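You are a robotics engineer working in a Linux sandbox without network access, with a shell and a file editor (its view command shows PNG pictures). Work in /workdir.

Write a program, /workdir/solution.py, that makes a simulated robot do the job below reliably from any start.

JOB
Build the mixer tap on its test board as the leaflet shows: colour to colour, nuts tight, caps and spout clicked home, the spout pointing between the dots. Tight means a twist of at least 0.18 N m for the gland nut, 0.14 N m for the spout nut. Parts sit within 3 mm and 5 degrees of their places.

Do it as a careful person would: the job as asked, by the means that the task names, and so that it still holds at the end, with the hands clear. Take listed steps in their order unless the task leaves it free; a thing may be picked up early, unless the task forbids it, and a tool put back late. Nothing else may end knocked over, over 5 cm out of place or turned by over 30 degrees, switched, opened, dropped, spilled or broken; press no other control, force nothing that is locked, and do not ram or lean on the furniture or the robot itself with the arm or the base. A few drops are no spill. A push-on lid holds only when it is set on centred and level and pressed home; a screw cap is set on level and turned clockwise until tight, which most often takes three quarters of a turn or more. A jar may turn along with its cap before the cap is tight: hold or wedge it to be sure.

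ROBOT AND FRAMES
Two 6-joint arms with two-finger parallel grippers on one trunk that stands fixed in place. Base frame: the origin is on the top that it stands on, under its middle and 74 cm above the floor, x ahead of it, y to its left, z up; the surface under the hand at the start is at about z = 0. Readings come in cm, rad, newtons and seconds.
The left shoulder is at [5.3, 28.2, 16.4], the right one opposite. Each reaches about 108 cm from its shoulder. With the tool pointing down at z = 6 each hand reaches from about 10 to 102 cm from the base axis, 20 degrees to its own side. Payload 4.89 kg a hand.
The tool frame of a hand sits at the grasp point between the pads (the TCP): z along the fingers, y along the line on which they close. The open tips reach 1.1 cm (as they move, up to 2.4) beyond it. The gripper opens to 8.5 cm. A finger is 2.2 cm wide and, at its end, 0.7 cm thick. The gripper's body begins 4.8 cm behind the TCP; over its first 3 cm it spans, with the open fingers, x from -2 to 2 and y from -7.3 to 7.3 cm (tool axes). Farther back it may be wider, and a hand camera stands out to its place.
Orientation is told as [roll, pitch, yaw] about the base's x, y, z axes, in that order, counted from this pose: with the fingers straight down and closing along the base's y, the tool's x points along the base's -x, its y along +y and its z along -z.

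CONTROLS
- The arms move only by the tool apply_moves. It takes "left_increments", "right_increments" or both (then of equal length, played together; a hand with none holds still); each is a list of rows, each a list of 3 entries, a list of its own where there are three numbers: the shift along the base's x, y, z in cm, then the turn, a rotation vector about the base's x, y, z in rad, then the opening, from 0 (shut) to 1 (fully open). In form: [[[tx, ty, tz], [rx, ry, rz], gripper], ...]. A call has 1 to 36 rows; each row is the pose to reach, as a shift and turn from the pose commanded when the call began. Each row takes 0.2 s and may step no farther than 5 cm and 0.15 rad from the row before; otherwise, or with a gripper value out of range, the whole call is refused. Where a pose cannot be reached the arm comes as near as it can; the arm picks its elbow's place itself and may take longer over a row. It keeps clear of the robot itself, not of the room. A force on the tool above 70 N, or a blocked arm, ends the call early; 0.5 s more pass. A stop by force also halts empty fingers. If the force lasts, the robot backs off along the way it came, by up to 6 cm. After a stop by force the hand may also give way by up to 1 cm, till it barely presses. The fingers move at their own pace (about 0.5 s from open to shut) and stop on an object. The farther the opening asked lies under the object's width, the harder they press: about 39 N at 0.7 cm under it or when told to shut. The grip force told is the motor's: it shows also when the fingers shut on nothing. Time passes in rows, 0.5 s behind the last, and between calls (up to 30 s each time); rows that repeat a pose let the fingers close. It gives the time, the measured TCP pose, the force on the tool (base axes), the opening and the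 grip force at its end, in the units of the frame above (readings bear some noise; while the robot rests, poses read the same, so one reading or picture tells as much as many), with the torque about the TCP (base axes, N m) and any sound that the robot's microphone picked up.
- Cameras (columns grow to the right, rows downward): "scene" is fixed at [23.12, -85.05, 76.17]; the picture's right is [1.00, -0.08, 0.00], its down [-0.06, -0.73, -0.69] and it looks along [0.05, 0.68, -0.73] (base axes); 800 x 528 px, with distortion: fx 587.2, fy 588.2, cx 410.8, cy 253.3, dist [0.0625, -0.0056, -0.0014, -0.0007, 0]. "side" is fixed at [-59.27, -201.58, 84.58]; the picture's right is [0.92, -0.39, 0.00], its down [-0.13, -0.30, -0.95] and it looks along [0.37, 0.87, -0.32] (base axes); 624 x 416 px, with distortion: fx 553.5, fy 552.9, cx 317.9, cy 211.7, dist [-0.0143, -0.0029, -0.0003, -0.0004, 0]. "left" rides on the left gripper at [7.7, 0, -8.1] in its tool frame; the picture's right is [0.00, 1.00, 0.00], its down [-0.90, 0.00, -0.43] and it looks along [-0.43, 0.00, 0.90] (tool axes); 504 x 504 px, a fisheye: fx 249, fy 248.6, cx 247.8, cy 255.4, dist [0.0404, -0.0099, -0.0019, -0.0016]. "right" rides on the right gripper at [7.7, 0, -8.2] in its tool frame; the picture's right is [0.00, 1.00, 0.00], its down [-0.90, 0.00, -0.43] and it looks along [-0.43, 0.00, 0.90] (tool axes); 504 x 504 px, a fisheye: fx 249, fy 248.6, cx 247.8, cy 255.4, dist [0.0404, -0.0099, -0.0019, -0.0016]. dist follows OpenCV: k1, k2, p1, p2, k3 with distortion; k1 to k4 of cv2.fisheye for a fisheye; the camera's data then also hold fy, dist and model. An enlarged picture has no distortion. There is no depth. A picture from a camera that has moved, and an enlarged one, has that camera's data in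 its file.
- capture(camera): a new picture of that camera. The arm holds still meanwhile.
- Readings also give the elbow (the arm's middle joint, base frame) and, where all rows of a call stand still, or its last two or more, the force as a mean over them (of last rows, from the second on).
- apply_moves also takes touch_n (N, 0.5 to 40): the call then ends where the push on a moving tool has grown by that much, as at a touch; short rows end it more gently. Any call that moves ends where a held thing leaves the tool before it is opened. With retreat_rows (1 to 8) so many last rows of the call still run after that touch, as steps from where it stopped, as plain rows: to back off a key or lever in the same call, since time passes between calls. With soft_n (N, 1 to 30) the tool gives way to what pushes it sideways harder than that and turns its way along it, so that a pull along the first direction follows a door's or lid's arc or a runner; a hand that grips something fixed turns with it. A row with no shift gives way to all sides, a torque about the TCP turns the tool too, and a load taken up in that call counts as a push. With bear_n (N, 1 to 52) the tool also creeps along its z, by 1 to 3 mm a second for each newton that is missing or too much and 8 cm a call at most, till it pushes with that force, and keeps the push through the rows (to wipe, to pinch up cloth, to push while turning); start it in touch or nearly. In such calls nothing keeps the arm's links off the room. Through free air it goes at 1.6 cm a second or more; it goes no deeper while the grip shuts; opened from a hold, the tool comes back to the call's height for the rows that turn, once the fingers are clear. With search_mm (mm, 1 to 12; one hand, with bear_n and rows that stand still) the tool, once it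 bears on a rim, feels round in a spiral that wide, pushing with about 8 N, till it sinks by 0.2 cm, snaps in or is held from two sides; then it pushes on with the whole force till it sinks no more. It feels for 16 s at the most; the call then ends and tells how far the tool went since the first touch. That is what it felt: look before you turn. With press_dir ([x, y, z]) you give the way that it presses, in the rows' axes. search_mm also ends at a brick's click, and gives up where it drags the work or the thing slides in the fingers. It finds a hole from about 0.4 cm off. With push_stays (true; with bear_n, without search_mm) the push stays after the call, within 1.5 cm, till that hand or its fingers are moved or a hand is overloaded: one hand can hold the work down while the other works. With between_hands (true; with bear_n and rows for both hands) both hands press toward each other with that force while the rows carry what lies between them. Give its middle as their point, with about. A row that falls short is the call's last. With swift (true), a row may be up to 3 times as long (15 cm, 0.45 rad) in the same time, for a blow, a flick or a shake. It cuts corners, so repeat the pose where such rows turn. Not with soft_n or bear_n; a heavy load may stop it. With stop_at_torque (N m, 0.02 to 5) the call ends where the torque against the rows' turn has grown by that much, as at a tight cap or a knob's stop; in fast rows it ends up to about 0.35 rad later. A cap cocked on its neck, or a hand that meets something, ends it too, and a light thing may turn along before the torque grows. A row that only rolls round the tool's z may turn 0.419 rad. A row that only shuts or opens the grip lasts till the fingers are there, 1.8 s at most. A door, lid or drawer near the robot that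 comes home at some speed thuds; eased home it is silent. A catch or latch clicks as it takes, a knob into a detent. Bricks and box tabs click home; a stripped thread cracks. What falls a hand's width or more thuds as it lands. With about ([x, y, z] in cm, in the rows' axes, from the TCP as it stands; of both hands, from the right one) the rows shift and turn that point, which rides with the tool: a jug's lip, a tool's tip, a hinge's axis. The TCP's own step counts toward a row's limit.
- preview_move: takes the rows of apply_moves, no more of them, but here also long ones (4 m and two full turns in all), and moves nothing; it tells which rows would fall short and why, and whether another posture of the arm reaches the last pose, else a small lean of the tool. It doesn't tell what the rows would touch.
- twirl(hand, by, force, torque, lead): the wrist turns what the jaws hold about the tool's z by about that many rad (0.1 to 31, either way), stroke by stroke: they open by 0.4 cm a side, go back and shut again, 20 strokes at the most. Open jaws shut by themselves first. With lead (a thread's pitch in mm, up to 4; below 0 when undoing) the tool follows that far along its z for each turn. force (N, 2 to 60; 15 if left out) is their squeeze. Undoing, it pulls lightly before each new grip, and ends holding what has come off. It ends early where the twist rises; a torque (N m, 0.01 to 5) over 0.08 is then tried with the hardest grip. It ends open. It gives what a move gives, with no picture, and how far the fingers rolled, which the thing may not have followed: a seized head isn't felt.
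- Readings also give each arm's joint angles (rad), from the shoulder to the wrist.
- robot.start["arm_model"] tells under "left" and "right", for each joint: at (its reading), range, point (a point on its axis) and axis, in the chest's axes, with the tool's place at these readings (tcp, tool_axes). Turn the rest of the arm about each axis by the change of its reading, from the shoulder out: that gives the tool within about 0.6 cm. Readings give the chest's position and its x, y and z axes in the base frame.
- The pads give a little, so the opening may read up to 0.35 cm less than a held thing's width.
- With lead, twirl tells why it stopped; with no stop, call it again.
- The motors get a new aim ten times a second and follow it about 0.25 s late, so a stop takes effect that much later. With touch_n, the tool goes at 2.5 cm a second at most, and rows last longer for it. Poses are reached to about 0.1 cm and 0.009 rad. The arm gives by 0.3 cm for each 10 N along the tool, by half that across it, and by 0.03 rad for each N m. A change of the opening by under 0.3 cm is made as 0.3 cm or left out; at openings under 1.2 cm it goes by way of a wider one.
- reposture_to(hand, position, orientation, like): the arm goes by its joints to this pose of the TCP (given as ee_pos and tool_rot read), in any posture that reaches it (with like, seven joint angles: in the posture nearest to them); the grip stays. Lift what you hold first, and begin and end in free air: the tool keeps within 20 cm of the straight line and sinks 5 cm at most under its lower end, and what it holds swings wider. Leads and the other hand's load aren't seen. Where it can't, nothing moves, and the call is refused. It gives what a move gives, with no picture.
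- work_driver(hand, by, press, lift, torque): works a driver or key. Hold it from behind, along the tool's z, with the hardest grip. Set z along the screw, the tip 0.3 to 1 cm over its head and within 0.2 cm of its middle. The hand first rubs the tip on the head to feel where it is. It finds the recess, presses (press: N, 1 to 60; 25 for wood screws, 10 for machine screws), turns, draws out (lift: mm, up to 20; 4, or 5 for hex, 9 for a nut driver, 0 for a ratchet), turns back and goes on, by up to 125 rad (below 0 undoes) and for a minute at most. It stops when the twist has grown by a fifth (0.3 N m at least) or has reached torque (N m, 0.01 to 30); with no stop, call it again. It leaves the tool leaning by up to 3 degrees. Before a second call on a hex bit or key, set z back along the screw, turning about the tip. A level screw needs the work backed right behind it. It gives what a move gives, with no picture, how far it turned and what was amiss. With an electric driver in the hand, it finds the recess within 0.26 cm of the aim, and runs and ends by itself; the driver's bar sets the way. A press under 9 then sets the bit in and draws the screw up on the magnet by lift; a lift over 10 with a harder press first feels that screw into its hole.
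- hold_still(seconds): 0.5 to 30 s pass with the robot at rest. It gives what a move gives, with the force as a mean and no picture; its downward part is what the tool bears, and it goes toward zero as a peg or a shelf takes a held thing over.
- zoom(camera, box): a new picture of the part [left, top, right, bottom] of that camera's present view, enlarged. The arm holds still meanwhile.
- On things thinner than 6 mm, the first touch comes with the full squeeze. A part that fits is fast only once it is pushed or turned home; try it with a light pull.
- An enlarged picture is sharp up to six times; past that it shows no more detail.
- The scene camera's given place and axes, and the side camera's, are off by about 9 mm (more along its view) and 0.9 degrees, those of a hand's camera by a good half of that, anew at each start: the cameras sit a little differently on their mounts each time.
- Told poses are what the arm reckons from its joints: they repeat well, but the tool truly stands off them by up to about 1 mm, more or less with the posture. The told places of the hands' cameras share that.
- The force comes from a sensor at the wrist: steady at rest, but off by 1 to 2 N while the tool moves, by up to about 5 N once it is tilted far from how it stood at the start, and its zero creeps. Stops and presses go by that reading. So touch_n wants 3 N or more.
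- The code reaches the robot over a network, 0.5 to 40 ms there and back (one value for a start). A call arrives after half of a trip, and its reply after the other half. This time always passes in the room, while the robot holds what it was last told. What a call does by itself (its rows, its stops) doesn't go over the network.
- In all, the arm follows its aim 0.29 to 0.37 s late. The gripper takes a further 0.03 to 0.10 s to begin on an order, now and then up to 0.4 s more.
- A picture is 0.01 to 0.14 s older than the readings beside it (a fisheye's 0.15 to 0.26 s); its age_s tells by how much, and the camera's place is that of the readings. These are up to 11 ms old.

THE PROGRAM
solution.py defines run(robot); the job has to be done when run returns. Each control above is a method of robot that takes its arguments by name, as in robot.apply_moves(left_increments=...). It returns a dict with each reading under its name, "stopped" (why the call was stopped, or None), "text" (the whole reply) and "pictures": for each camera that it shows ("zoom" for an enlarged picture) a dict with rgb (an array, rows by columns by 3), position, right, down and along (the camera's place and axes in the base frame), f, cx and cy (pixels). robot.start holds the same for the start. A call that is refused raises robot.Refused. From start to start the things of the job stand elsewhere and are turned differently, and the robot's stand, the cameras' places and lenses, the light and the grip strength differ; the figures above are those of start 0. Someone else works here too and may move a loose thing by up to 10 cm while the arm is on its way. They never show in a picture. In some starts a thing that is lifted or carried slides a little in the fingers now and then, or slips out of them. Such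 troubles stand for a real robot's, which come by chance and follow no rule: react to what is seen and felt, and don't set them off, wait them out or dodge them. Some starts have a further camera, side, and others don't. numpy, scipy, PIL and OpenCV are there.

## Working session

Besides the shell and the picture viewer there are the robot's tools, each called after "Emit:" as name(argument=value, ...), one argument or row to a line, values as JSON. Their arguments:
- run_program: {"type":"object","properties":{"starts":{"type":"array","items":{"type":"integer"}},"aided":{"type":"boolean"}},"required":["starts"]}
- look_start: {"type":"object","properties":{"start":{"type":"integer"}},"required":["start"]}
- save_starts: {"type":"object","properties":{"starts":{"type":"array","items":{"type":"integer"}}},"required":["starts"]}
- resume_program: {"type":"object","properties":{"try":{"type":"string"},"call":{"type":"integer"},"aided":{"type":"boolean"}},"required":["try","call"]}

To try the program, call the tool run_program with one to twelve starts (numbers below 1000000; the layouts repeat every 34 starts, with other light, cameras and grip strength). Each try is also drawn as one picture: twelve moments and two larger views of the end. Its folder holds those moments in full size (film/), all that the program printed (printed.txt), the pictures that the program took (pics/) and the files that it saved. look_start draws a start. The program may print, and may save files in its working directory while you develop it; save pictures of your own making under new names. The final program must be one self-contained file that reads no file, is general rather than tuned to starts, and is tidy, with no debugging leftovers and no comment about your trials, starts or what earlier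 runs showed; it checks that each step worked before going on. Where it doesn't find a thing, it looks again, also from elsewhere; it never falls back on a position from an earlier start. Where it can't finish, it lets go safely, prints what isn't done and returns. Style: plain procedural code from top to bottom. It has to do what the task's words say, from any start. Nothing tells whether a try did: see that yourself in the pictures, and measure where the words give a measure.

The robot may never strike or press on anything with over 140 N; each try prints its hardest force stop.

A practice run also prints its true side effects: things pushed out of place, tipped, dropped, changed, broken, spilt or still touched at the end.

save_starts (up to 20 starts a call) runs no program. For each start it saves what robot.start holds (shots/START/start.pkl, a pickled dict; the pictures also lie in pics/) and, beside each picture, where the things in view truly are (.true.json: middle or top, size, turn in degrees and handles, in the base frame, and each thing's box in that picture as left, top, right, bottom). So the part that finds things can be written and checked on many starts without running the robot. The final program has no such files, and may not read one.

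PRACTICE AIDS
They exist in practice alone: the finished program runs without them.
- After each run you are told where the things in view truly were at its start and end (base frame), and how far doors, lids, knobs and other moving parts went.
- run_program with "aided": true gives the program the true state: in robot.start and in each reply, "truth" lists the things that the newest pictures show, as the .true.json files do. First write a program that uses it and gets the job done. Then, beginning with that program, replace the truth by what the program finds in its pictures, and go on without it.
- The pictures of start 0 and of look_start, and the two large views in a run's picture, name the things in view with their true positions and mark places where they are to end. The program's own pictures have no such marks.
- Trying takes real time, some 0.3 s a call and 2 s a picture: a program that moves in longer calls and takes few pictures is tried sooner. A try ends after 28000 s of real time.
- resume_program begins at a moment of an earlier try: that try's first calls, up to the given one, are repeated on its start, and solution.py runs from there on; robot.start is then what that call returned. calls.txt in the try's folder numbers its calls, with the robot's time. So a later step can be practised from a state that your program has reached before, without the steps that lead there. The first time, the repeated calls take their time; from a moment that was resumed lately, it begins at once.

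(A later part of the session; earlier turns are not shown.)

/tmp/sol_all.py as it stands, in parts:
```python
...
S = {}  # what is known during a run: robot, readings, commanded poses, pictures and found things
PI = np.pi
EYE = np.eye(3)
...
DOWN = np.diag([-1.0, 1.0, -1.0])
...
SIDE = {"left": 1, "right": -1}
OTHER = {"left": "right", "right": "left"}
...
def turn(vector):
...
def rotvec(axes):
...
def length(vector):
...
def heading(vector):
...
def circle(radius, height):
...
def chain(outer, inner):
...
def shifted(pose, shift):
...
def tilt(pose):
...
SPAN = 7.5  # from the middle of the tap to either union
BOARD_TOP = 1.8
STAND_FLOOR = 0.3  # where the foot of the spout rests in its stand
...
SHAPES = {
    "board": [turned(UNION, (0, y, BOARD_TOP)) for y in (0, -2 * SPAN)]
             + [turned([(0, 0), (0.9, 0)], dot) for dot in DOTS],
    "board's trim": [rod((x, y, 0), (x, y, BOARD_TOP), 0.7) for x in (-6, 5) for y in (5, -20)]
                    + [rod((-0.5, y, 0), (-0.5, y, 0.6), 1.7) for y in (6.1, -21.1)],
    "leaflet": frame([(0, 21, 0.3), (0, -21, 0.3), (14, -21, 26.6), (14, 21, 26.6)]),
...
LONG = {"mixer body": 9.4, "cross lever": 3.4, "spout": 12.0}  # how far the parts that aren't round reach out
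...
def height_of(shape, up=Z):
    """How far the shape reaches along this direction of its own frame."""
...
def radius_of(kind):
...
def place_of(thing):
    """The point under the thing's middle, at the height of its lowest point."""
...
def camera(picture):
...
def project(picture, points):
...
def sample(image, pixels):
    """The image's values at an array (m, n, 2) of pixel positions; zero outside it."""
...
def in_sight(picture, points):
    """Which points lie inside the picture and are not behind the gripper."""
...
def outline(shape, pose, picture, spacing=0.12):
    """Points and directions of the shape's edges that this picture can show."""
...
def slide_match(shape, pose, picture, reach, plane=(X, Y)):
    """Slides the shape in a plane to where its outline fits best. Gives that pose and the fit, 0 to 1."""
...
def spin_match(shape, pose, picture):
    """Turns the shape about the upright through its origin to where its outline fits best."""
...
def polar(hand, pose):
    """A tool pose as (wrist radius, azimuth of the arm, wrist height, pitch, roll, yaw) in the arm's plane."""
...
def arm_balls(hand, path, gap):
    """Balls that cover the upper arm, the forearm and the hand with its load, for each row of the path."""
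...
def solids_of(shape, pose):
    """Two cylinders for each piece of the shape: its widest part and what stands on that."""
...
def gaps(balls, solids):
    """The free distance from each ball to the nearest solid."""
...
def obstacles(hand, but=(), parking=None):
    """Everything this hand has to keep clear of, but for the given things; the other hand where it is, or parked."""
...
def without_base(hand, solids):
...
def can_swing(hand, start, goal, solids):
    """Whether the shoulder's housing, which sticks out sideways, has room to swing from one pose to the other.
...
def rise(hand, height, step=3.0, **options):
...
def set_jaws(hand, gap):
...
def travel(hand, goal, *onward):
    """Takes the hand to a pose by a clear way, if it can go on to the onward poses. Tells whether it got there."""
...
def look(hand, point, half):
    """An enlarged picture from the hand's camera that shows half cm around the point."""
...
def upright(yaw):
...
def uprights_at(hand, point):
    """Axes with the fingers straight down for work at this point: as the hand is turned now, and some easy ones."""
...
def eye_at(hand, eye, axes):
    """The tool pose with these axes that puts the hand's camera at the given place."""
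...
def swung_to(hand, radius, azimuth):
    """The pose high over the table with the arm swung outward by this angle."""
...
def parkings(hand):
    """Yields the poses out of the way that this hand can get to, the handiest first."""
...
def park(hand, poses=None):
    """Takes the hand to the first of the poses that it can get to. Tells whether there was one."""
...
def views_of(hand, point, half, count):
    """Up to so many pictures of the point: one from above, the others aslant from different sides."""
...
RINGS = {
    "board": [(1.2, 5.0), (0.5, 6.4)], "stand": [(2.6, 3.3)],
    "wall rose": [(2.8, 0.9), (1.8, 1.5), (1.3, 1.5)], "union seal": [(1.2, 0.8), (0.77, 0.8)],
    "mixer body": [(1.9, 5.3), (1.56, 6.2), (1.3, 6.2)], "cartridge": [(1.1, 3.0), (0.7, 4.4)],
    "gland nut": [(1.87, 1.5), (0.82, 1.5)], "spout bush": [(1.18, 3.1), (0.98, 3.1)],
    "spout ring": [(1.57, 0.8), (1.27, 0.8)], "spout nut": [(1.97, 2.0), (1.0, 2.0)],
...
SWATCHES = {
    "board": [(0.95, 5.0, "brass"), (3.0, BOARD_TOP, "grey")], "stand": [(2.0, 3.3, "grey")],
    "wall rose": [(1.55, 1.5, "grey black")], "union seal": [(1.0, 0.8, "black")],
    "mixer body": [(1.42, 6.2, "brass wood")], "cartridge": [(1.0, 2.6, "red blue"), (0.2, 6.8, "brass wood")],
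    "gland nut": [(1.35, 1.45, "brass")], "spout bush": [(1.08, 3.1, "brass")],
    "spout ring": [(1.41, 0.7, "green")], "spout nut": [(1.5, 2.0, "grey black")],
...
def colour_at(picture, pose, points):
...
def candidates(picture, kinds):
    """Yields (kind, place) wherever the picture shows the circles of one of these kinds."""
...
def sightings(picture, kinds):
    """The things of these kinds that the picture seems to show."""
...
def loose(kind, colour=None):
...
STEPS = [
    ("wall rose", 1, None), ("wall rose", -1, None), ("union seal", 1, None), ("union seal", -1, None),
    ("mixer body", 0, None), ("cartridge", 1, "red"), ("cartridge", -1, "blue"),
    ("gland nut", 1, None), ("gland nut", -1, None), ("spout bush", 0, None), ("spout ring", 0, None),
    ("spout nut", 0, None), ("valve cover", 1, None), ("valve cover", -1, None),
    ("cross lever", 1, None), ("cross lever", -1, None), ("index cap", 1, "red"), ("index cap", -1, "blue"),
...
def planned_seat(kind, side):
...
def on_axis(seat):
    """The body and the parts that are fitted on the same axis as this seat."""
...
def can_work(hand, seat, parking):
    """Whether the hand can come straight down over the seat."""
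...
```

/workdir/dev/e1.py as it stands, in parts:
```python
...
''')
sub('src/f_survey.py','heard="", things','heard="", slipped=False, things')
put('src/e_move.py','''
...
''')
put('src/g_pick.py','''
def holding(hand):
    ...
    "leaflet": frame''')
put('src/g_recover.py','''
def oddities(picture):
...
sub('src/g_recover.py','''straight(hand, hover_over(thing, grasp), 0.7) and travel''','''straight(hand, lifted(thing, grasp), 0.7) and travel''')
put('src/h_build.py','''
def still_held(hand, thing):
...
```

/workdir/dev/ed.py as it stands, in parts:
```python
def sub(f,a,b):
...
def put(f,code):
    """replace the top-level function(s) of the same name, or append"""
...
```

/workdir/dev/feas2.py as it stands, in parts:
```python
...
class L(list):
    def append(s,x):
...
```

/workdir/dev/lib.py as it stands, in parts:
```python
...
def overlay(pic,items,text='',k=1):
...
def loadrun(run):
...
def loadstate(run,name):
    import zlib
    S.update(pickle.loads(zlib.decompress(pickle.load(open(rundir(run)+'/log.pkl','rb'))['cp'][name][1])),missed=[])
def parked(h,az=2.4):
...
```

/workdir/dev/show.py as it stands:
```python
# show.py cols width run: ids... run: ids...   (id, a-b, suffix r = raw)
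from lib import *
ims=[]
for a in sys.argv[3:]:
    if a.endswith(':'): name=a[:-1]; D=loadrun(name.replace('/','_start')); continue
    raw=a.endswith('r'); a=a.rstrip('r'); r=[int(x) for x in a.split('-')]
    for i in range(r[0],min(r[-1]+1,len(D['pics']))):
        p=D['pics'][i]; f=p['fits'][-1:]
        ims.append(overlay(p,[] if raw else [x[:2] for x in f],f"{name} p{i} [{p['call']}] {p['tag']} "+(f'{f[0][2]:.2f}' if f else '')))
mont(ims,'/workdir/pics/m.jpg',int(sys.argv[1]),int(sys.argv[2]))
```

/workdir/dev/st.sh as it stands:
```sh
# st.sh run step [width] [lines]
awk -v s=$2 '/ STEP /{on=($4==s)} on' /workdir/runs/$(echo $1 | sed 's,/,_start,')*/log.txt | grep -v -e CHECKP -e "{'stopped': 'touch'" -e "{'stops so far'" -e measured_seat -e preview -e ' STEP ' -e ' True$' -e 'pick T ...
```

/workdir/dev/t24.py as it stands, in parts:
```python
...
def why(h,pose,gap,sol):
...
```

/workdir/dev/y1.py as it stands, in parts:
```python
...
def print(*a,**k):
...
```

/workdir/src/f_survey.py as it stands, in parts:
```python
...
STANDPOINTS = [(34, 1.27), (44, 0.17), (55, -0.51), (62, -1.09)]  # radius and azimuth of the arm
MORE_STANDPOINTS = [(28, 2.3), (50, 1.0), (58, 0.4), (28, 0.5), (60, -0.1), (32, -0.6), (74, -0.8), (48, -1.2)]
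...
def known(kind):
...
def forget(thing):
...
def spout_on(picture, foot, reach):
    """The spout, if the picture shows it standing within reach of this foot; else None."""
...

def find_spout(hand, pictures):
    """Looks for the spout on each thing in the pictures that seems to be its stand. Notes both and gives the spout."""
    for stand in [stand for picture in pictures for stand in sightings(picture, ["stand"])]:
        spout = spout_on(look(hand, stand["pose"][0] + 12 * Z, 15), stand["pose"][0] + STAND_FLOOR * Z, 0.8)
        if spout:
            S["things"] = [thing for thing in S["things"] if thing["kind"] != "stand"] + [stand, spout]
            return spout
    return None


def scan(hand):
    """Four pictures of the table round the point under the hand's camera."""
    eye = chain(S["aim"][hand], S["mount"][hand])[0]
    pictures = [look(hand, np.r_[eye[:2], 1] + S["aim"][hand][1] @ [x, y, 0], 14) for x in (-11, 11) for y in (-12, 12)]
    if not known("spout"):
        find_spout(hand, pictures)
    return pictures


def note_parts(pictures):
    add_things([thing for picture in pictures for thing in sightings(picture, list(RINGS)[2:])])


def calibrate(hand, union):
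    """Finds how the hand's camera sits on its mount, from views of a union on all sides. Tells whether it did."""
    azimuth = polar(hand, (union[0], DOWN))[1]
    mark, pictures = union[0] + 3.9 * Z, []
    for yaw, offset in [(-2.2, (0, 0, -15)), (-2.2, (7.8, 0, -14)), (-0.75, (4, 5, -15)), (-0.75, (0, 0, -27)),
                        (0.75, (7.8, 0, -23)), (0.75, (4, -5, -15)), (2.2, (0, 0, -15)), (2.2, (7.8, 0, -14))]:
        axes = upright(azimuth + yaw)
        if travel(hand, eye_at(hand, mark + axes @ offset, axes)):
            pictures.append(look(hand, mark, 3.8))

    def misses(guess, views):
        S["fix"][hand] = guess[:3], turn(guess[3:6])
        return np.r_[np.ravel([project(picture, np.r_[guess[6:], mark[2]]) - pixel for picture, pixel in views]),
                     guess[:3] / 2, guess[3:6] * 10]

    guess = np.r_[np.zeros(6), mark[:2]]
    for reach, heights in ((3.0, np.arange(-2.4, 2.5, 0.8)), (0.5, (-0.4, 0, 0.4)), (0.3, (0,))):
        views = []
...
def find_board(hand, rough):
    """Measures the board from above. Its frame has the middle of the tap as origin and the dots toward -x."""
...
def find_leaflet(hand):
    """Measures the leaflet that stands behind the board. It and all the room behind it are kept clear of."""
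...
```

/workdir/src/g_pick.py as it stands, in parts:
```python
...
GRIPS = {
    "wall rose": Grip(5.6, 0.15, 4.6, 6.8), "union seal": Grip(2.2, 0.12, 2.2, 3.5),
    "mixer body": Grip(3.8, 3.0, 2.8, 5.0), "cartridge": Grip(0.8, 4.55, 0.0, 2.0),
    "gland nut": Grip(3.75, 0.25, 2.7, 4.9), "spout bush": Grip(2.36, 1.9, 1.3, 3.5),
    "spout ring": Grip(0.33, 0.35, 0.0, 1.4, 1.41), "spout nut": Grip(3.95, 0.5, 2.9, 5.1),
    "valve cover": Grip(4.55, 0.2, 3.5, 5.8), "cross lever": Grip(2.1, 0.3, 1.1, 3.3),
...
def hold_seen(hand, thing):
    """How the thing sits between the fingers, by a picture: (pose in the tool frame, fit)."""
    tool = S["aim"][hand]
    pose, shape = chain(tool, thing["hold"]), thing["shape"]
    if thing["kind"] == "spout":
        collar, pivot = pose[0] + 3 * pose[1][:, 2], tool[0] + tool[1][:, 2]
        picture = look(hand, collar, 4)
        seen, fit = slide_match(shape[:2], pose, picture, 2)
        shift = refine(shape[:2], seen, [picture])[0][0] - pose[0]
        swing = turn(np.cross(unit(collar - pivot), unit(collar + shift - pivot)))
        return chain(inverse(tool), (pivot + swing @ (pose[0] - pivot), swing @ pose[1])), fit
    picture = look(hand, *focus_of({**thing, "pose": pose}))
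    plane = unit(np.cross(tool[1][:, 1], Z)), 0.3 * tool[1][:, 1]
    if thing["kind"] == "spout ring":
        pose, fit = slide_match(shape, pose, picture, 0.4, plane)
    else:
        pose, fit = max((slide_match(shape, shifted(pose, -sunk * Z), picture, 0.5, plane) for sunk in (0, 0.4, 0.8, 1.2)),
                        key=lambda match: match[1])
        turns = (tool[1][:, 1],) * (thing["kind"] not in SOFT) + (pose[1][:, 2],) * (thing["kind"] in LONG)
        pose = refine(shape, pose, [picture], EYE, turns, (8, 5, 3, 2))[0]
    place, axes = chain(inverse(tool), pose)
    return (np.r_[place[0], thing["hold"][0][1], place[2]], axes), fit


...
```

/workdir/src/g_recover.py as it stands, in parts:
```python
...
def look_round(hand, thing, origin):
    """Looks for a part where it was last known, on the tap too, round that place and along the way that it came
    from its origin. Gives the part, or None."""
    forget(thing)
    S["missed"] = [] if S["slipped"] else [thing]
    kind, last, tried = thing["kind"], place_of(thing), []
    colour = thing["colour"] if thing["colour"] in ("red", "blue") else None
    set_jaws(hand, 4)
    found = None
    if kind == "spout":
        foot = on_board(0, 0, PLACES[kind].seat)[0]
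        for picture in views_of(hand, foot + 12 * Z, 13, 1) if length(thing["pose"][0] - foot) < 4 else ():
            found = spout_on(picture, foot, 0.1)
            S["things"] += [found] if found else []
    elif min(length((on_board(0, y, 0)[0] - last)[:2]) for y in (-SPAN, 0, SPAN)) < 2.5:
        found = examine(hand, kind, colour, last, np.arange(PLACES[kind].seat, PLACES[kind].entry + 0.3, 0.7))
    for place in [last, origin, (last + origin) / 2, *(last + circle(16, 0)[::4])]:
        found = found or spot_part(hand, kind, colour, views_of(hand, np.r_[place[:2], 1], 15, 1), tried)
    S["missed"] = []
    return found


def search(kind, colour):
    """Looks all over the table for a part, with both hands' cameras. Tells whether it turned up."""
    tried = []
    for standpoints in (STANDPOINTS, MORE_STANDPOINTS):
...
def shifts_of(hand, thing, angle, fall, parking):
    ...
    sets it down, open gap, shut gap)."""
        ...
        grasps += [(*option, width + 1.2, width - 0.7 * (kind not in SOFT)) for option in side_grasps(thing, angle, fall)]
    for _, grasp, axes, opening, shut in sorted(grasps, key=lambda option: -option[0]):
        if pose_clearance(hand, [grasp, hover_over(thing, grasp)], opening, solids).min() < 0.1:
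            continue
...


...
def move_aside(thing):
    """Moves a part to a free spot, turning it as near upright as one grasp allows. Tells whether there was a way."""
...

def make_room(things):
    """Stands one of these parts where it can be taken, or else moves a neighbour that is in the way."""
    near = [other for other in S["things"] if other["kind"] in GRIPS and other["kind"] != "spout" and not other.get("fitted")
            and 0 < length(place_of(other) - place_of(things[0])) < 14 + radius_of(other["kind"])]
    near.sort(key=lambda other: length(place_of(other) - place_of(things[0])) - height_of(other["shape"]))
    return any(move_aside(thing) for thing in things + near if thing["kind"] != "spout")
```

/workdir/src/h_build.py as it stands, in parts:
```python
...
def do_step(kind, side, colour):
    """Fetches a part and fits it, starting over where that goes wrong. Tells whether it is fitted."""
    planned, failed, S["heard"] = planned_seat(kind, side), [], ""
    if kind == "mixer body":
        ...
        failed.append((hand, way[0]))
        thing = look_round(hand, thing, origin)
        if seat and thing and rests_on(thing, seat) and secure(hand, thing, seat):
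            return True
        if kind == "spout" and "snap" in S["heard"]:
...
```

View /workdir/runs/055_start40/film.png

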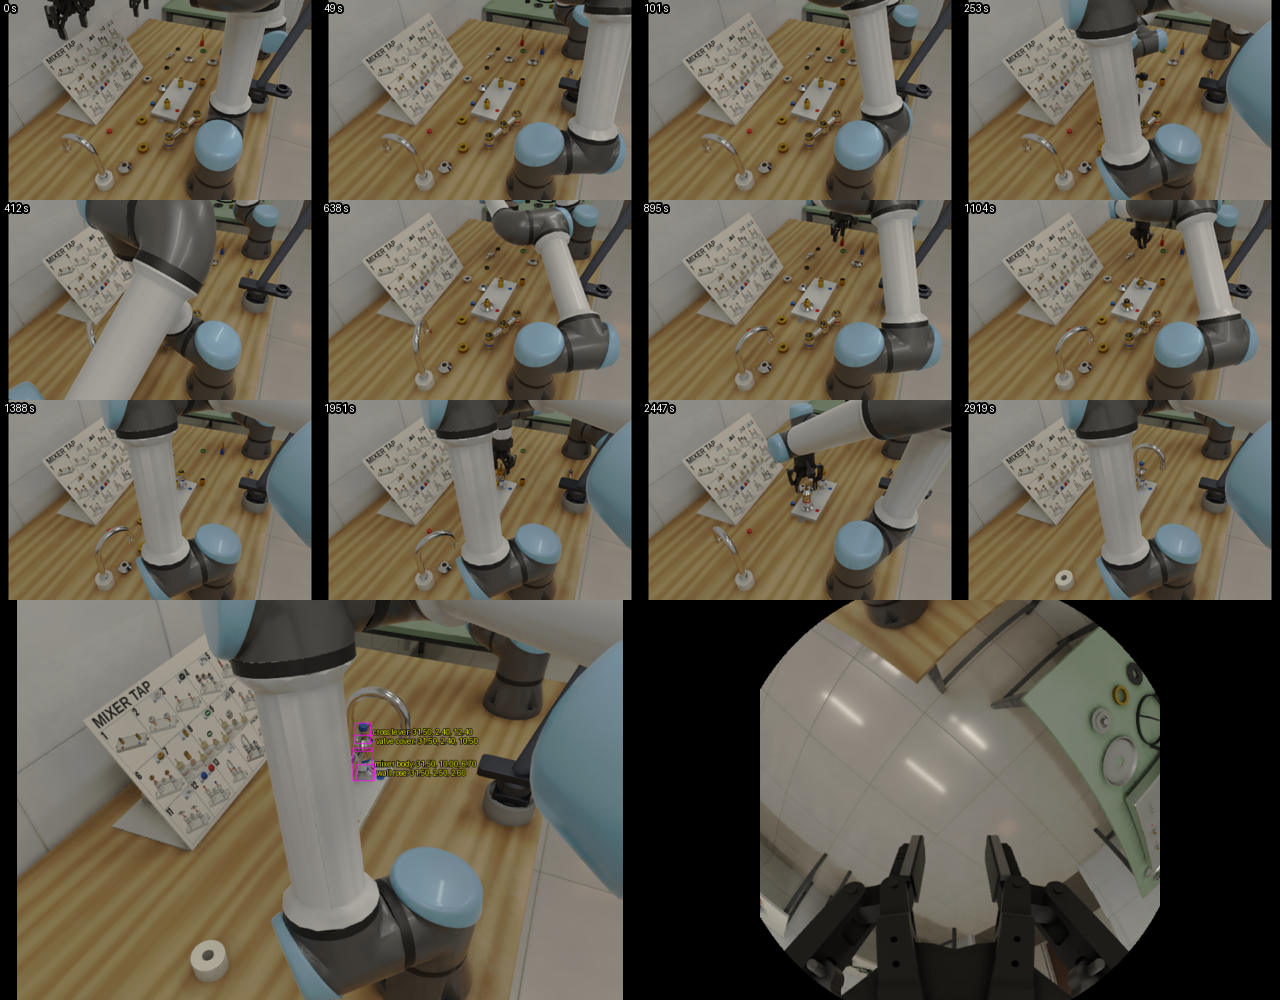

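```bash
cd /workdir/dev; cat > t27.py <<'EOF'
from lib import *
D=loadrun('055_start40'); loadstate('055_start40','0'); print([(t['kind'],t['pose'][0],heading(t['pose'][1][:,0]),t['fit']) for t in S['things'] if t['kind'] in('spout','stand')])
print([(t['kind'],t['pose'][0]) for t in D['things'] if t['kind'] in('stand',)])
st=[t for t in D['things'] if t['kind']=='stand'][0]['pose'][0]
for kind,c in (('stand',st),('wall rose',np.r_[24.2,-23.5,0])):
  for p in D['pics'][:60]:
    if p['half']==14 and in_sight(p,c[None]+2*Z)[0]:
        C=[pl for k,pl in candidates(p,[kind]) if length(pl-c)<2]
        print(kind,p['i'],p['hand'],length((camera(p)[0]-c)[:2]).round(),[([colour_at(p,(pl,EYE),circle(r,z)) for r,z,_ in SWATCHES[kind]+[(RINGS[kind][0][0]+1.5,0,0)]],round(slide_match(SHAPES[kind],(pl,EYE),p,.3)[1],2),np.median(sample(p['rgb'],project(p,pl+circle(*SWATCHES[kind][0][:2]))[None])[0],0)) for pl in C],np.median(p['rgb'].reshape(-1,3),0))
EOF
python t27.py
```

```text
[('stand', array([ 24.815, -23.575,   0.   ]), np.float64(0.0), 0.9174028226987779), ('spout', array([ 25.232, -23.003,   0.3  ]), np.float64(1.4889969389957474), 0.4064484044578006)]
[('stand', array([36.074, 54.544,  0.   ]))]
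stand 1 left 25.0 [(['grey', 'wood'], 0.92, array([147. , 134.5, 120. ]))] [132. 107.  67.]
stand 3 left 25.0 [(['grey', 'wood'], 0.78, array([132. , 112. ,  95.5]))] [125. 103.  68.]
stand 10 left 12.0 [] [122.  98.  59.]
stand 12 left 12.0 [(['grey', 'wood'], 0.84, array([141., 129., 114.]))] [120.  93.  56.]
stand 15 left 21.0 [(['grey', 'wood'], 0.81, array([136.5, 126. , 113. ]))] [133. 108.  67.]
stand 17 left 21.0 [(['grey', 'wood'], 0.76, array([145.5, 132. , 116.5]))] [123. 101.  68.]
wall rose 6 right 5.0 [(['grey', 'wood'], 0.87, array([115. , 115.5, 111. ]))] [126. 111.  78.]
wall rose 7 right 5.0 [(['grey', 'wood'], 0.87, array([115. , 115.5, 111.5]))] [122. 107.  75.]
wall rose 20 left 35.0 [] [135. 110.  72.]
wall rose 22 left 14.0 [(['grey', 'wood'], 0.87, array([110. ,  99. ,  83.5]))] [134. 109.  70.]
wall rose 23 left 14.0 [(['grey', 'wood'], 0.91, array([112., 100.,  84.]))] [134. 105.  63.]
wall rose 43 right 21.0 [(['grey', 'wood'], 0.76, array([85.5, 84. , 78.5]))] [104.  92.  64.]
wall rose 46 right 21.0 [(['grey', 'wood'], 0.86, array([221.5, 224.5, 225. ]))] [115. 102.  71.]
wall rose 50 right 35.0 [] [122. 107.  72.]
```

```bash
cd /workdir/dev; ls -d ../runs/*/pics | wc -l; cat > t27.py <<'EOF'
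from lib import *
for d in sorted(glob.glob('/workdir/runs/05[245]_*/pics')):
    r=d.split('/')[-2]; D=loadrun(r); n0=D['cp']['0'][0]
    st=[t for t in D['things'] if t['kind']=='stand'][0]['pose'][0]; o=[]
    for p in D['pics']:
        if p['half']==15 and p['call']<n0:
            f=p['at']-12*Z; shape=SHAPES['spout']
            poses = [spin_match(shape, (f+.3*Z + shift, EYE), p) for shift in [0, *circle(0.56, 0)[::6]]]
            pose, fit = max((slide_match(shape, pose, p, .8) for pose in poses), key=lambda match: match[1])
            o.append('%s%d:%.2f(d%.0f n%d)'%('T' if length(f-st)<2 else 'f',p['i'],fit,length((camera(p)[0]-f)[:2]),len(outline(shape,pose,p)[0])))
    print(r,st[:2].round(),*o)
EOF
python t27.py; python show.py 3 420 055/40: 4 9 1
```

```text
30
052_start19 [27. 44.] T4:0.66(d13 n683)
052_start21 [31. 40.] T4:0.30(d17 n692)
052_start24 [36. 54.] T4:0.56(d14 n715) f9:0.26(d18 n706) T14:0.47(d12 n664)
052_start25 [36. 49.] T4:0.52(d11 n690)
052_start26 [26. 34.] T4:0.54(d19 n739)
052_start27 [36. 60.] T4:0.56(d8 n659)
052_start28 [36. 50.] T4:0.53(d7 n615)
052_start29 [38. 50.] T4:0.52(d4 n587)
052_start30 [22. 24.] T4:0.64(d7 n611)
052_start31 [36. 39.] T4:0.62(d9 n661)
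052_start32 [36. 50.] T4:0.59(d14 n710)
052_start33 [36. 50.] T4:0.53(d9 n641)
054_start41 [36. 40.] T4:0.60(d12 n702)
054_start53 [26. 45.] T4:0.64(d17 n716)
054_start58 [36. 55.] T4:0.62(d19 n735)
054_start64 [20. 24.] T4:0.47(d9 n648)
055_start34 [36. 44.] T4:0.57(d22 n743)
055_start35 [31. 64.] T4:0.71(d3 n581)
055_start36 [31. 45.] T4:0.61(d9 n621)
055_start37 [36. 60.] T4:0.58(d17 n724)
055_start38 [36. 60.] T4:0.63(d16 n717)
055_start39 [36. 44.] T4:0.62(d17 n730)
055_start40 [36. 55.] f8:0.26(d9 n654) f9:0.41(d4 n560)
055_start42 [36. 39.] T4:0.51(d14 n714)
055_start43 [36. 29.] T4:0.49(d9 n665)
055_start44 [37. 49.] T4:0.58(d16 n719)
055_start53 [26. 44.] T4:0.66(d17 n716)
055_start64 [20. 24.] T4:0.56(d9 n644)
```

View /workdir/pics/m.jpg

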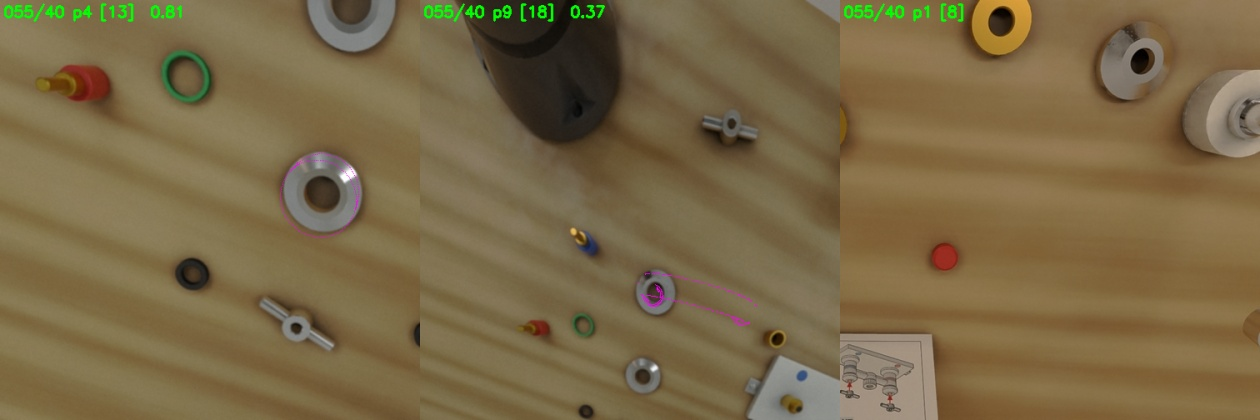

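```bash
cd /workdir && cat > /tmp/e.py <<'EOF'
import sys; sys.path.insert(0,'/workdir/dev')
from ed import *
f='src/f_survey.py'
put(f,'''
def find_spout(hand, pictures):
    """Looks for the spout on each thing in the pictures that seems to be its stand, and then once more from its
    side, as from above the grain of the table can pass for it. Notes both and gives the spout, or None."""
    stands = [stand for picture in pictures for stand in sightings(picture, ["stand"])]
    feet = [stand["pose"][0] + STAND_FLOOR * Z for stand in stands]
    spouts = [spout_on(look(hand, foot + 12 * Z, 15), foot, 0.8) for foot in feet]
    for stand, foot, spout in zip(stands, feet, spouts):
        if spout:
            S["things"].append(spout)
            eyes = sorted((foot + spout["pose"][1] @ [5, y, 45] for y in (14, -14)), key=length)
            if (any(travel(hand, eye_at(hand, eye, S["aim"][hand][1])) for eye in eyes)
                    and spout_on(look(hand, foot + 12 * Z, 15), foot, 0.8)):
                S["things"] = [thing for thing in S["things"] if thing["kind"] != "stand"] + [stand]
                return spout
            forget(spout)
    return None


def survey():
    """Finds the board, the leaflet and the parts, and calibrates both hands' cameras. Tells whether that worked.
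    The hands stay high till the tall spout is found."""
    for hand in SIDE:
        rise(hand, 38 - S["aim"][hand][0][2])
        set_jaws(hand, 4)
    for hand in SIDE:
        travel(hand, swung_to(hand, 38, polar(hand, S["aim"][hand])[1] * SIDE[hand]))
    for hand in SIDE:
        if not known("spout"):
            scan(hand)
    pictures, boards = {hand: [] for hand in SIDE}, {hand: [] for hand in SIDE}
    for standpoints, hand in product((STANDPOINTS, MORE_STANDPOINTS), SIDE):
        if standpoints is STANDPOINTS or not (boards[hand] and known("spout")):
            park(OTHER[hand])
            for standpoint in standpoints:
                pictures[hand] += scan(hand) if travel(hand, swung_to(hand, *standpoint)) else []
            boards[hand] = [board for picture in pictures[hand] for board in sightings(picture, ["board"])]
    if not (known("spout") and any(boards.values())):
        return False
    for hand in ("right", "left"):
        park(OTHER[hand])
        rough = max(boards[hand] or boards[OTHER[hand]], key=lambda board: board["proof"])["pose"]
        if not any(calibrate(hand, chain(rough, (np.array([0, y, BOARD_TOP]), EYE))) for y in (0, -2 * SPAN)):
            return False
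        if not S["board"]:
            find_board(hand, rough)
        if S["board"] and not S["leaflet"]:
            find_leaflet(hand)
    note_parts(pictures["left"] + pictures["right"])
    return bool(S["leaflet"])
''')
EOF
python /tmp/e.py; sh dev/st.sh 055/44 3 170 400 | grep -v 'no travel' | tail -7; awk '/ STEP /{on=($4==4)} on' runs/055_start44/log.txt | grep -v 'no travel' | cut -c1-175 | awk 'NR<14 || NR>33' | head -48
```

```text
[246 p78] measure (([30.38 -27.16 0.08] <0.0 0.0 0.0>) 0.56)
[250 p79] hold_seen (([-0.07 0.00 2.55] d<0.0 0.0 0.0>) 0.34) nominal ([0.00 0.00 2.52] d<0.0 0.0 0.0>) g 2.24 0.90
[254 p80] hold_seen (([-0.32 0.00 2.87] d<0.0 0.0 -0.0>) 0.50) nominal ([0.00 0.00 2.52] d<0.0 0.0 0.0>) g 2.24 1.10
[254 p80] still_held True ([0.00 0.00 2.52] d<0.0 0.0 0.0>)
[272 p80] !! r apply [31.51 -2.58 8.20] F [-0.30 -0.40 0.80] g 1.55 {'stopped': 'the held thing left the tool'}
[272 p80]  push 8.22 25 -> -0.02 9.30:5 9.18:10 9.04:11 8.84:14 8.58:13 8.37:13 8.21:15 8.20:20 8.17:29 8.20:1
[280 p82] measure (([31.56 -2.54 5.07] <44.9 0.0 0.0>) 0.66)
[280 p82] STEP 4 mixer body 0 None
[284 p82] out_of_reach ()
[286 p82] choose (mbody(8.8,22.3 y-93 0.81) right (3.14 0 0 0) ([0.00 0.00 0.00] <0.0 0.0 0.0>))
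[295 p84] measured_seat ([31.50 4.97 3.60] <-90.0 0.0 0.0>) 0.51
[301 p86] measure (([8.83 22.33 0.08] <-92.9 0.0 0.0>) 0.73)
[305 p87] hold_seen (([0.09 0.00 5.38] d<179.8 -0.6 0.0>) 0.63) nominal ([0.00 0.00 5.28] d<180.0 0.0 0.0>) g 3.80 39.10
[306 p87] lift True
[306 p87] pick True 0.50
[309 p88] hold_seen (([-0.10 0.00 6.39] d<179.6 1.2 0.0>) 0.30) nominal ([0.00 0.00 5.28] d<180.0 0.0 0.0>) g 3.70 42.80
[309 p88] still_held True ([0.00 -0.00 5.96] d<180.0 0.0 0.0>)
[311 p88]   r apply [31.44 5.02 13.13] F [-1.70 1.20 -5.20] g 3.70 {'stopped': 'touch'}
[314 p88]  push 9.71 10 -> 3.41 13.12:2 13.12:7 13.12:-2
[317 p88]   r apply [31.56 4.97 13.20] F [-1.90 1.70 -5.20] g 3.70 {'stopped': 'touch'}
[383 p88]  push 9.71 10 -> 3.66 13.37:-1 13.37:5 13.37:-3
[386 p88]   r apply [31.74 4.85 13.39] F [-0.30 0.00 -4.70] g 3.70 {'stopped': 'touch'}
[389 p88]  push 9.71 10 -> 3.67 13.38:3 13.38:8 13.38:-2
[391 p88] !! set_on False
[394 p88]   r apply [8.81 22.30 7.12] F [-0.40 0.50 -4.70] g 3.70 {'stopped': 'touch'}
[397 p88]  push 5.58 10 -> 1.51 7.10:3 7.09:8 7.09:-2
[399 p88] put_back None
[399 p88] !! deliver False
[412 p92] examine mbody(8.8,23.1 y-109 0.77) [8.78 23.09 -0.00] 0.00 (52.49 0.77)
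[412 p92] look_round mbody(8.8,23.1 y-109 0.77)
[414 p92] choose (mbody(8.8,23.1 y-109 0.77) right (3.14 0 0 0) ([0.00 0.00 0.00] <0.0 0.0 0.0>))
[420 p94] measured_seat ([31.51 4.98 3.60] <-90.0 0.0 0.0>) 0.51
[426 p96] measure (([8.82 23.08 0.06] <-108.7 0.0 0.0>) 0.74)
[430 p97] hold_seen (([0.08 0.00 5.37] d<179.9 -0.6 -0.0>) 0.63) nominal ([0.00 0.00 5.28] d<180.0 0.0 0.0>) g 3.80 40.40
[431 p97] lift True
[431 p97] pick True 0.50
[433 p97] !! r apply [31.43 5.12 13.23] F [-0.40 0.60 0.50] g 2.67 {'stopped': 'the held thing left the tool'}
[435 p97] put_back None
[435 p97] !! deliver False
[445 p100] examine None [31.43 5.12 7.93] 0.00 (-11.50 0.24)
[457 p104] examine mbody(25.0,12.0 y-90 tilt90 0.56) [20.82 18.79 1.00] 0.00 (21.62 0.56)
[457 p104] look_round mbody(25.0,12.0 y-90 tilt90 0.56)
[457 p104] choose None
[473 p105]   l apply [15.82 11.98 4.32] F [2.80 -1.80 0.90] g 4.46 {'stopped': 'touch'}
[474 p105] carry_over None left mixer body ([17.21 11.98 2.78] d<-180.0 45.0 0.0>) ([27.56 -23.24 7.81] d<-60.0 -45.0 0.0>)
[487 p109] examine mbody(25.0,12.0 y-90 tilt90 0.56) [19.92 18.70 1.00] 0.00 (22.26 0.56)
[487 p109] look_round mbody(25.0,12.0 y-90 tilt90 0.56)
[487 p109] make_room True
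[487 p109] choose None
[494 p110]   l apply [16.06 12.00 3.99] F [2.10 -2.00 0.20] g 4.39 {'stopped': 'touch'}
[495 p110] carry_over None left mixer body ([17.21 12.01 2.78] d<-179.8 45.0 0.0>) ([27.56 -23.24 7.81] d<-60.0 -45.0 0.0>)
[508 p114] examine mbody(25.1,12.0 y-90 tilt90 0.53) [20.24 18.52 1.00] 0.00 (19.40 0.53)
[508 p114] look_round mbody(25.1,12.0 y-90 tilt90 0.53)
[508 p114] make_room True
[508 p114] choose None
```

```bash
cd /workdir && awk '/ STEP /{on=($4==4)} on' runs/055_start44/log.txt | grep -v -e 'no travel' -e look_round -e make_room -e 'choose None' | cut -c1-150 | tail -36 | head -24; sh dev/st.sh 055/64 6 150 4000 | grep -v -e 'no travel' -e look_round | head -22; grep -e out_of_r -e carry_over -e '!!' -e 'examine [a-z]' runs/055_start64/log.txt | cut -c1-160 | sed -n '6,26p'; cd dev; python show.py 4 320 055/44: 88 104 105 130
```

```text
[508 p114] examine mbody(25.1,12.0 y-90 tilt90 0.53) [20.24 18.52 1.00] 0.00 (19.40 0.53)
[515 p115]   l apply [16.38 11.98 3.71] F [2.10 -1.50 0.70] g 4.39 {'stopped': 'touch'}
[516 p115] carry_over None left mixer body ([17.25 11.98 2.78] d<-179.5 45.0 0.0>) ([27.56 -23.24 7.81] d<-60.0 -45.0 0.0>)
[529 p119] examine mbody(25.3,12.1 y-89 tilt95 0.46) [20.03 18.60 1.00] 0.00 (10.21 0.46)
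[537 p120]   l apply [17.13 11.90 4.00] F [2.10 -1.70 0.50] g 4.39 {'stopped': 'touch'}
[538 p120] carry_over None left mixer body ([17.72 11.94 3.21] d<2.3 -35.1 -1.4>) ([29.18 -23.32 7.51] d<30.0 60.0 -0.0>)
[551 p124] examine mbody(25.2,12.0 y-89 tilt90 0.49) [20.71 18.36 1.00] 0.00 (13.33 0.49)
[558 p125]   l apply [17.33 11.91 3.96] F [1.20 0.10 0.50] g 4.39 {'stopped': 'touch'}
[559 p125] carry_over None left mixer body ([17.68 11.83 3.27] d<1.4 -30.0 0.0>) ([29.18 -23.32 7.51] d<30.0 60.0 -0.0>)
[572 p129] examine mbody(25.4,12.0 y-88 tilt95 0.47) [19.68 11.76 1.00] 0.00 (12.73 0.47)
[582 p130] !! l apply [16.73 11.87 4.92] F [2.50 -1.40 0.30] g 2.31 {'stopped': 'the held thing left the tool'}
[582 p130] lift True
[584 p130] put_back None
[584 p130] carry_over None left mixer body ([18.37 11.81 3.68] d<1.4 -55.4 0.3>) ([28.86 -24.49 7.55] d<-30.0 26.4 0.0>)
[598 p134] examine None [21.76 18.39 1.00] 0.00 (8.98 0.44)
[607 p137] examine None [20.35 11.81 1.00] 0.00 (1.53 0.36)
[616 p140] examine None [22.39 10.22 1.00] 0.00 (0.81 0.36)
[625 p143] examine None [23.39 5.48 1.00] 0.00 (9.71 0.44)
[637 p147] examine None [22.36 13.39 1.00] 0.00 (0.90 0.36)
[652 p152] examine mbody(25.9,11.9 y-91 tilt95 0.48) [24.87 20.08 1.00] 0.00 (13.27 0.48)
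[662 p153] !! l apply [16.84 12.27 4.84] F [2.90 -1.90 0.20] g 2.51 {'stopped': 'the held thing left the tool'}
[662 p153] lift True
[664 p153] put_back None
[664 p153] carry_over None left mixer body ([18.92 12.07 3.48] d<-0.6 -54.6 -0.9>) ([28.62 -24.36 7.46] d<-30.0 26.4 0.0>)
[790 p201] choose None
[804 p202] carry_over None right cartridge ([35.50 -16.08 6.96] d<22.5 0.0 0.0>) ([42.00 28.00 6.96] d<52.5 0.0 0.0>)
[817 p206] examine b.ccart(42.0,28.0 0.83) [41.99 28.03 0.00] 0.00 (21.79 0.83)
[817 p206] choose None
[830 p207] carry_over None right cartridge ([42.00 28.02 6.96] d<67.5 0.0 0.0>) ([42.00 18.00 6.96] d<50.9 0.0 0.0>)
[843 p211] examine b.ccart(42.0,18.0 0.80) [41.98 18.02 0.00] 0.00 (20.78 0.80)
[843 p211] choose None
[856 p212] carry_over None right cartridge ([42.01 17.98 6.96] d<45.0 0.0 0.0>) ([40.00 22.00 6.96] d<54.4 0.0 0.0>)
[869 p216] examine b.ccart(40.0,21.9 0.80) [39.93 21.94 0.00] 0.00 (20.94 0.80)
[869 p216] choose None
[882 p217] carry_over None right cartridge ([40.00 21.95 6.96] d<45.0 0.0 0.0>) ([38.00 22.00 6.96] d<42.2 0.0 0.0>)
[895 p221] examine b.ccart(38.0,22.0 0.80) [38.03 21.98 0.00] 0.00 (21.10 0.80)
[895 p221] choose None
[908 p222] carry_over None right cartridge ([38.01 21.98 6.96] d<45.0 0.0 0.0>) ([42.00 22.00 6.96] d<40.6 0.0 0.0>)
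[921 p226] examine b.ccart(42.0,22.0 0.81) [41.92 21.95 0.00] 0.00 (21.25 0.81)
[921 p226] choose None
[934 p227] carry_over None right cartridge ([41.99 22.01 6.96] d<45.0 0.0 0.0>) ([36.00 34.00 6.96] d<19.8 0.0 0.0>)
[947 p231] examine b.ccart(36.0,34.0 0.81) [36.01 34.00 0.00] 0.00 (21.34 0.81)
[947 p231] choose None
[960 p232] carry_over None right cartridge ([36.03 33.98 6.96] d<22.5 0.0 0.0>) ([32.00 32.00 6.96] d<13.0 0.0 0.0>)
[973 p236] examine b.ccart(32.0,32.0 0.79) [32.00 32.01 0.00] 0.00 (20.23 0.79)
[973 p236] choose None
[423 p145] examine wrose(42.0,28.0 0.88) [42.08 28.04 0.00] 0.00 (32.57 0.88)
[509 p157] !! r apply [16.48 -12.60 8.22] F [0.30 1.00 1.40] g 1.48 {'stopped': 'the held thing left the tool'}
[580 p166] out_of_reach (r.ccart(17.7,-61.0 0.75) sbush(10.0,-59.2 0.75) cleve(36.1,-62.6 y-115 0.73))
[596 p167] carry_over None right cartridge ([17.87 -61.30 7.10] d<-56.3 8.6 -0.0>) ([42.32 27.84 7.10] d<-26.3 8.6 0.0>)
[609 p171] examine r.ccart(42.0,28.0 0.73) [41.99 27.96 0.00] 0.00 (17.61 0.73)
[623 p172] !! r apply [33.69 1.10 23.29] F [1.70 0.30 2.00] g 1.36 {'stopped': 'the held thing left the tool', 'heard': 'thud'}
[625 p172] carry_over None right spout bush ([10.26 -59.89 4.51] d<-67.5 17.2 0.0>) ([12.09 14.70 4.51] d<82.5 17.2 0.0>)
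[638 p176] examine sbush(34.8,-2.8 tilt89 0.65) [34.82 -2.63 1.00] 0.00 (12.73 0.65)
[646 p177] carry_over None right cross lever ([36.10 -62.62 2.71] d<-115.4 0.0 0.0>) ([12.00 14.00 2.66] d<60.0 0.0 0.0>)
[659 p181] examine cleve(32.3,-58.7 y-110 0.76) [32.33 -58.72 0.05] 0.00 (20.37 0.76)
[662 p181] out_of_reach (cleve(32.3,-58.7 y-110 0.76))
[678 p182] carry_over None right cross lever ([32.28 -58.68 2.66] d<-109.5 0.0 0.0>) ([12.00 14.00 2.66] d<60.0 0.0 0.0>)
[691 p186] examine cleve(12.0,13.9 y-120 0.73) [11.98 13.92 0.05] 0.00 (19.11 0.73)
[696 p186] out_of_reach ()
[804 p202] carry_over None right cartridge ([35.50 -16.08 6.96] d<22.5 0.0 0.0>) ([42.00 28.00 6.96] d<52.5 0.0 0.0>)
[817 p206] examine b.ccart(42.0,28.0 0.83) [41.99 28.03 0.00] 0.00 (21.79 0.83)
[830 p207] carry_over None right cartridge ([42.00 28.02 6.96] d<67.5 0.0 0.0>) ([42.00 18.00 6.96] d<50.9 0.0 0.0>)
[843 p211] examine b.ccart(42.0,18.0 0.80) [41.98 18.02 0.00] 0.00 (20.78 0.80)
[856 p212] carry_over None right cartridge ([42.01 17.98 6.96] d<45.0 0.0 0.0>) ([40.00 22.00 6.96] d<54.4 0.0 0.0>)
[869 p216] examine b.ccart(40.0,21.9 0.80) [39.93 21.94 0.00] 0.00 (20.94 0.80)
[882 p217] carry_over None right cartridge ([40.00 21.95 6.96] d<45.0 0.0 0.0>) ([38.00 22.00 6.96] d<42.2 0.0 0.0>)
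```

View /workdir/pics/m.jpg

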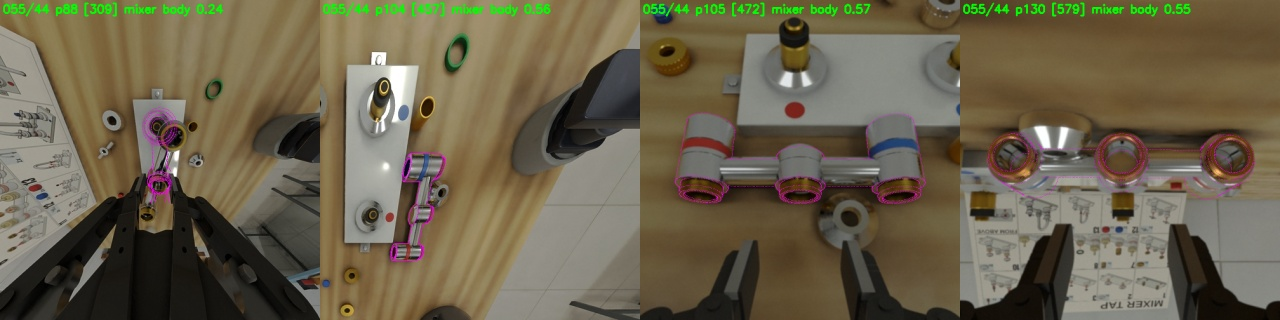

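```bash
cd /workdir/dev; cat > t26.py <<'EOF'
from t24 import *
loadstate('055_start64','6')
k,side,c=STEPS[6]; seat=planned_seat(k,side); t=loose(k,c)[0]
print([polar(h,S['aim'][h]).round(2) for h in SIDE],known('spout')[0]['pose'][0])
for h in SIDE:
  sol=obstacles(h); print(h,np.array([gaps(arm_balls(h,np.array([[40,az*SIDE[h],45,0,0,0]]),0)[0][:,:13],without_base(h,sol)).min() for az in np.arange(0,1.5,.06)]).round(1))
  for p in parkings(OTHER[h]):
    sol=obstacles(h,on_axis(seat),p)
    print(h,polar(OTHER[h],p)[1],can_work(h,seat,p),can_swing(h,S['aim'][h],(seat[0]+8*Z,DOWN),sol),[why(h,(seat[0]+8*Z,a),2,sol)[1:] for a in uprights_at(h,seat[0])[1:3]])
EOF
python t26.py
```

```text
[array([40.03,  2.4 , 45.8 ,  0.  , -0.  ,  0.  ]), array([34.51,  0.88, 25.98, -0.  ,  0.  , -0.16])] [20.256 24.163  0.3  ]
left [4.  4.  4.  3.3 2.4 1.6 0.9 0.6 0.5 0.7 0.8 0.8 0.9 0.7 0.6 0.5 0.7 1.2 1.9 2.7 3.7 4.  4.  4.  4. ]
right [ 3.7  3.   2.4  1.8  1.1  0.5  0.2 -0.1 -0.6 -0.7 -0.7 -0.7 -0.7 -0.5 -0.   0.2  0.5  1.1  1.9  2.4  3.1  3.7  4.   4.   4. ]
right 2.4000000000000004 False True [(array([-9.]), []), (array([-9.]), [])]
right 2.88 False True [(array([-9.]), []), (array([-9.]), [])]
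right 2.0 False True [(array([-9.]), []), (array([-9.]), [])]
right 1.5999999999999996 False True [(array([-9.]), []), (array([-9.]), [])]
right 1.2000000000000002 False True [(array([-9.]), []), (array([-9.]), [])]
right 0.7999999999999998 False True [(array([-9.]), []), (array([-9.]), [])]
right 0.3999999999999999 False True [(array([-9.]), []), (array([-9.]), [])]
```

```bash
cd /workdir && cat > /tmp/e.py <<'EOF'
import sys; sys.path.insert(0,'/workdir/dev')
from ed import *
f='src/h_build.py'
sub(f,'''    for hand in SIDE:
        away = length''','''    for hand in SIDE:
        if things and not can_swing(hand, swung_to(hand, 40, 0), swung_to(hand, 40, 2), solids_of(things[0]["shape"], seat)):
            continue  # the part would shut this arm in, where it is in the other's way
        away = length''')
f='src/g_recover.py'
sub(f,'''    S["missed"] = []
    return found
''','''    S["missed"] = []
    if found and tilt(found["pose"]) > 0.1:
        find_neighbours(hand, found)
    return found


def neighbours(thing):
    """The loose parts round the thing, those most in the way first."""
    near = [other for other in S["things"] if other["kind"] in GRIPS and other["kind"] != "spout" and not other.get("fitted")
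            and 0 < length(place_of(other) - place_of(thing)) < 14 + radius_of(other["kind"])]
    return sorted(near, key=lambda other: length(place_of(other) - place_of(thing)) - height_of(other["shape"]))


def find_neighbours(hand, thing):
    """Measures the parts round a fallen one anew, as it may have pushed them."""
    for picture in views_of(hand, place_of(thing), 15, 1) if neighbours(thing) else ():
        for other in neighbours(thing):
            pose, fit = slide_match(other["shape"], other["pose"], picture, 3.5)
            if fit > 0.55:
                other["pose"] = pose
''')
put(f,'''
def make_room(things):
    """Stands one of these parts where it can be taken, or else moves a neighbour that is in the way."""
    return any(move_aside(thing) for thing in things + neighbours(things[0]) if thing["kind"] != "spout")
''')
sub(f,'''    for _, grasp, axes, opening, shut in sorted(grasps, key=lambda option: -option[0]):
''','''    chance = np.random.default_rng(S["shifts"])  # where shifting has to be repeated, other grasps get their turn
    grasps.sort(key=lambda option: 0.5 * (S["shifts"] > 2) * chance.random() - option[0])
    for _, grasp, axes, opening, shut in grasps:
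''')
sub(f,'''                        look_round(hand, thing, origin)
''','''                        look_round(hand, thing, origin)
                        S["shifts"] += 1
''')
sub('src/h_build.py','''planned, failed, S["heard"] = planned_seat(kind, side), [], ""''','''planned, failed, S["heard"], S["shifts"] = planned_seat(kind, side), [], "", 0''')
sub('src/g_pick.py','''        pose, fit = max((slide_match(shape, shifted(pose, -sunk * Z), picture, 0.5, plane) for sunk in (0, 0.4, 0.8, 1.2)),
                        key=lambda match: match[1])
''','''        guesses = [(pose[0] - sunk * Z, pose[1] @ turn(yaw * Z)) for sunk in (0, 0.4, 0.8, 1.2, 1.6)
                   for yaw in (np.arange(-4, 5) * 0.08 if thing["kind"] in LONG else [0])]
        pose, fit = max((slide_match(shape, guess, picture, 0.5, plane) for guess in guesses), key=lambda match: match[1])
''')
sub('dev/lib.py','missed=[])','missed=[],shifts=0)')
EOF
python /tmp/e.py; cd dev; cat > t28.py <<'EOF'
from lib import *
import lib
D=loadrun('055_start44'); loadstate('055_start44','4')
for i in (87,88):
    p=D['pics'][i]; lib.look=lambda *a:p; S['aim']['right']=p['tool']
    t=dict(kind='mixer body',shape=SHAPES['mixer body'],hold=(np.r_[0,0,5.28],upright(PI)))
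    t0=time.time(); h,f=hold_seen('right',t); print(h[0],np.degrees(rotvec(h[1]@t['hold'][1].T)),f,time.time()-t0)
cv2.imwrite('../pics/m.jpg',overlay(p,[(t['shape'],chain(p['tool'],h))],k=2)[300:900,400:850])
EOF
python t28.py; grep -h -B1 'still_held' ../runs/05[25]*/log.txt | grep hold_seen | awk '{gsub(/[][()<>d]/,"");  dz=$6-$14; dy=$7-$15; if(dy>180)dy-=360; if(dy<-180)dy+=360; if (dz>0.55||dy>4||dy<-4||($8-$16)^2>16) print $10,"dz",dz,"yaw",dy,"p",$8-$16,"r",$9-$17,"g",$19}' | head -30
```

```text
[0.065 0.    5.434] [-0.     0.504 -0.264] 0.6195606674312052 0.71944260597229
[-1.101  0.     7.011] [-0.5   -4.072 16.176] 0.5846636256723681 0.7035186290740967
0.54 dz 0.57 yaw 0 p 0 r 0 g 2.24
0.73 dz 0.69 yaw 0 p 0.8 r -0.2 g 3.83
0.45 dz -0.24 yaw -0.1 p 4.1 r -0.1 g 1.83
0.49 dz 0.57 yaw 0 p 0 r 0 g 2.24
0.53 dz 0.57 yaw 0 p 2.1 r -1.8 g 0.80
0.63 dz 0.15 yaw -1.4 p -4.1 r 0 g 3.80
0.55 dz 0.69 yaw 0 p 0.7 r -3.4 g 0.81
0.55 dz 0.64 yaw 0 p 0 r 0 g 2.18
0.12 dz 1.5 yaw 0 p 0 r 0 g 2.16
0.53 dz 0.59 yaw 0 p 0 r 0 g 2.22
0.24 dz 0.63 yaw 0 p 0 r 0 g 2.22
0.46 dz 0.56 yaw 0 p 0 r 0 g 2.20
0.70 dz -0.18 yaw 0.6 p -5 r -0.2 g 3.81
0.12 dz 0.69 yaw 0 p 0 r 0 g 2.22
0.55 dz 0.75 yaw 0 p 0 r 0 g 2.24
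0.12 dz 1.61 yaw 0 p 0 r 0 g 2.16
0.55 dz 0.74 yaw 0 p 0 r 0 g 2.24
0.14 dz 1.48 yaw 0 p 0 r 0 g 2.20
0.47 dz 0.57 yaw 0 p 0 r 0 g 2.24
0.67 dz 0.06 yaw 1.4 p 5.2 r 0.1 g 3.80
0.19 dz 1.16 yaw 0 p 0 r 0 g 2.16
0.57 dz 0.58 yaw 0 p 0 r 0 g 2.24
0.30 dz 1.11 yaw -0.4 p 1.2 r 0 g 3.70
```

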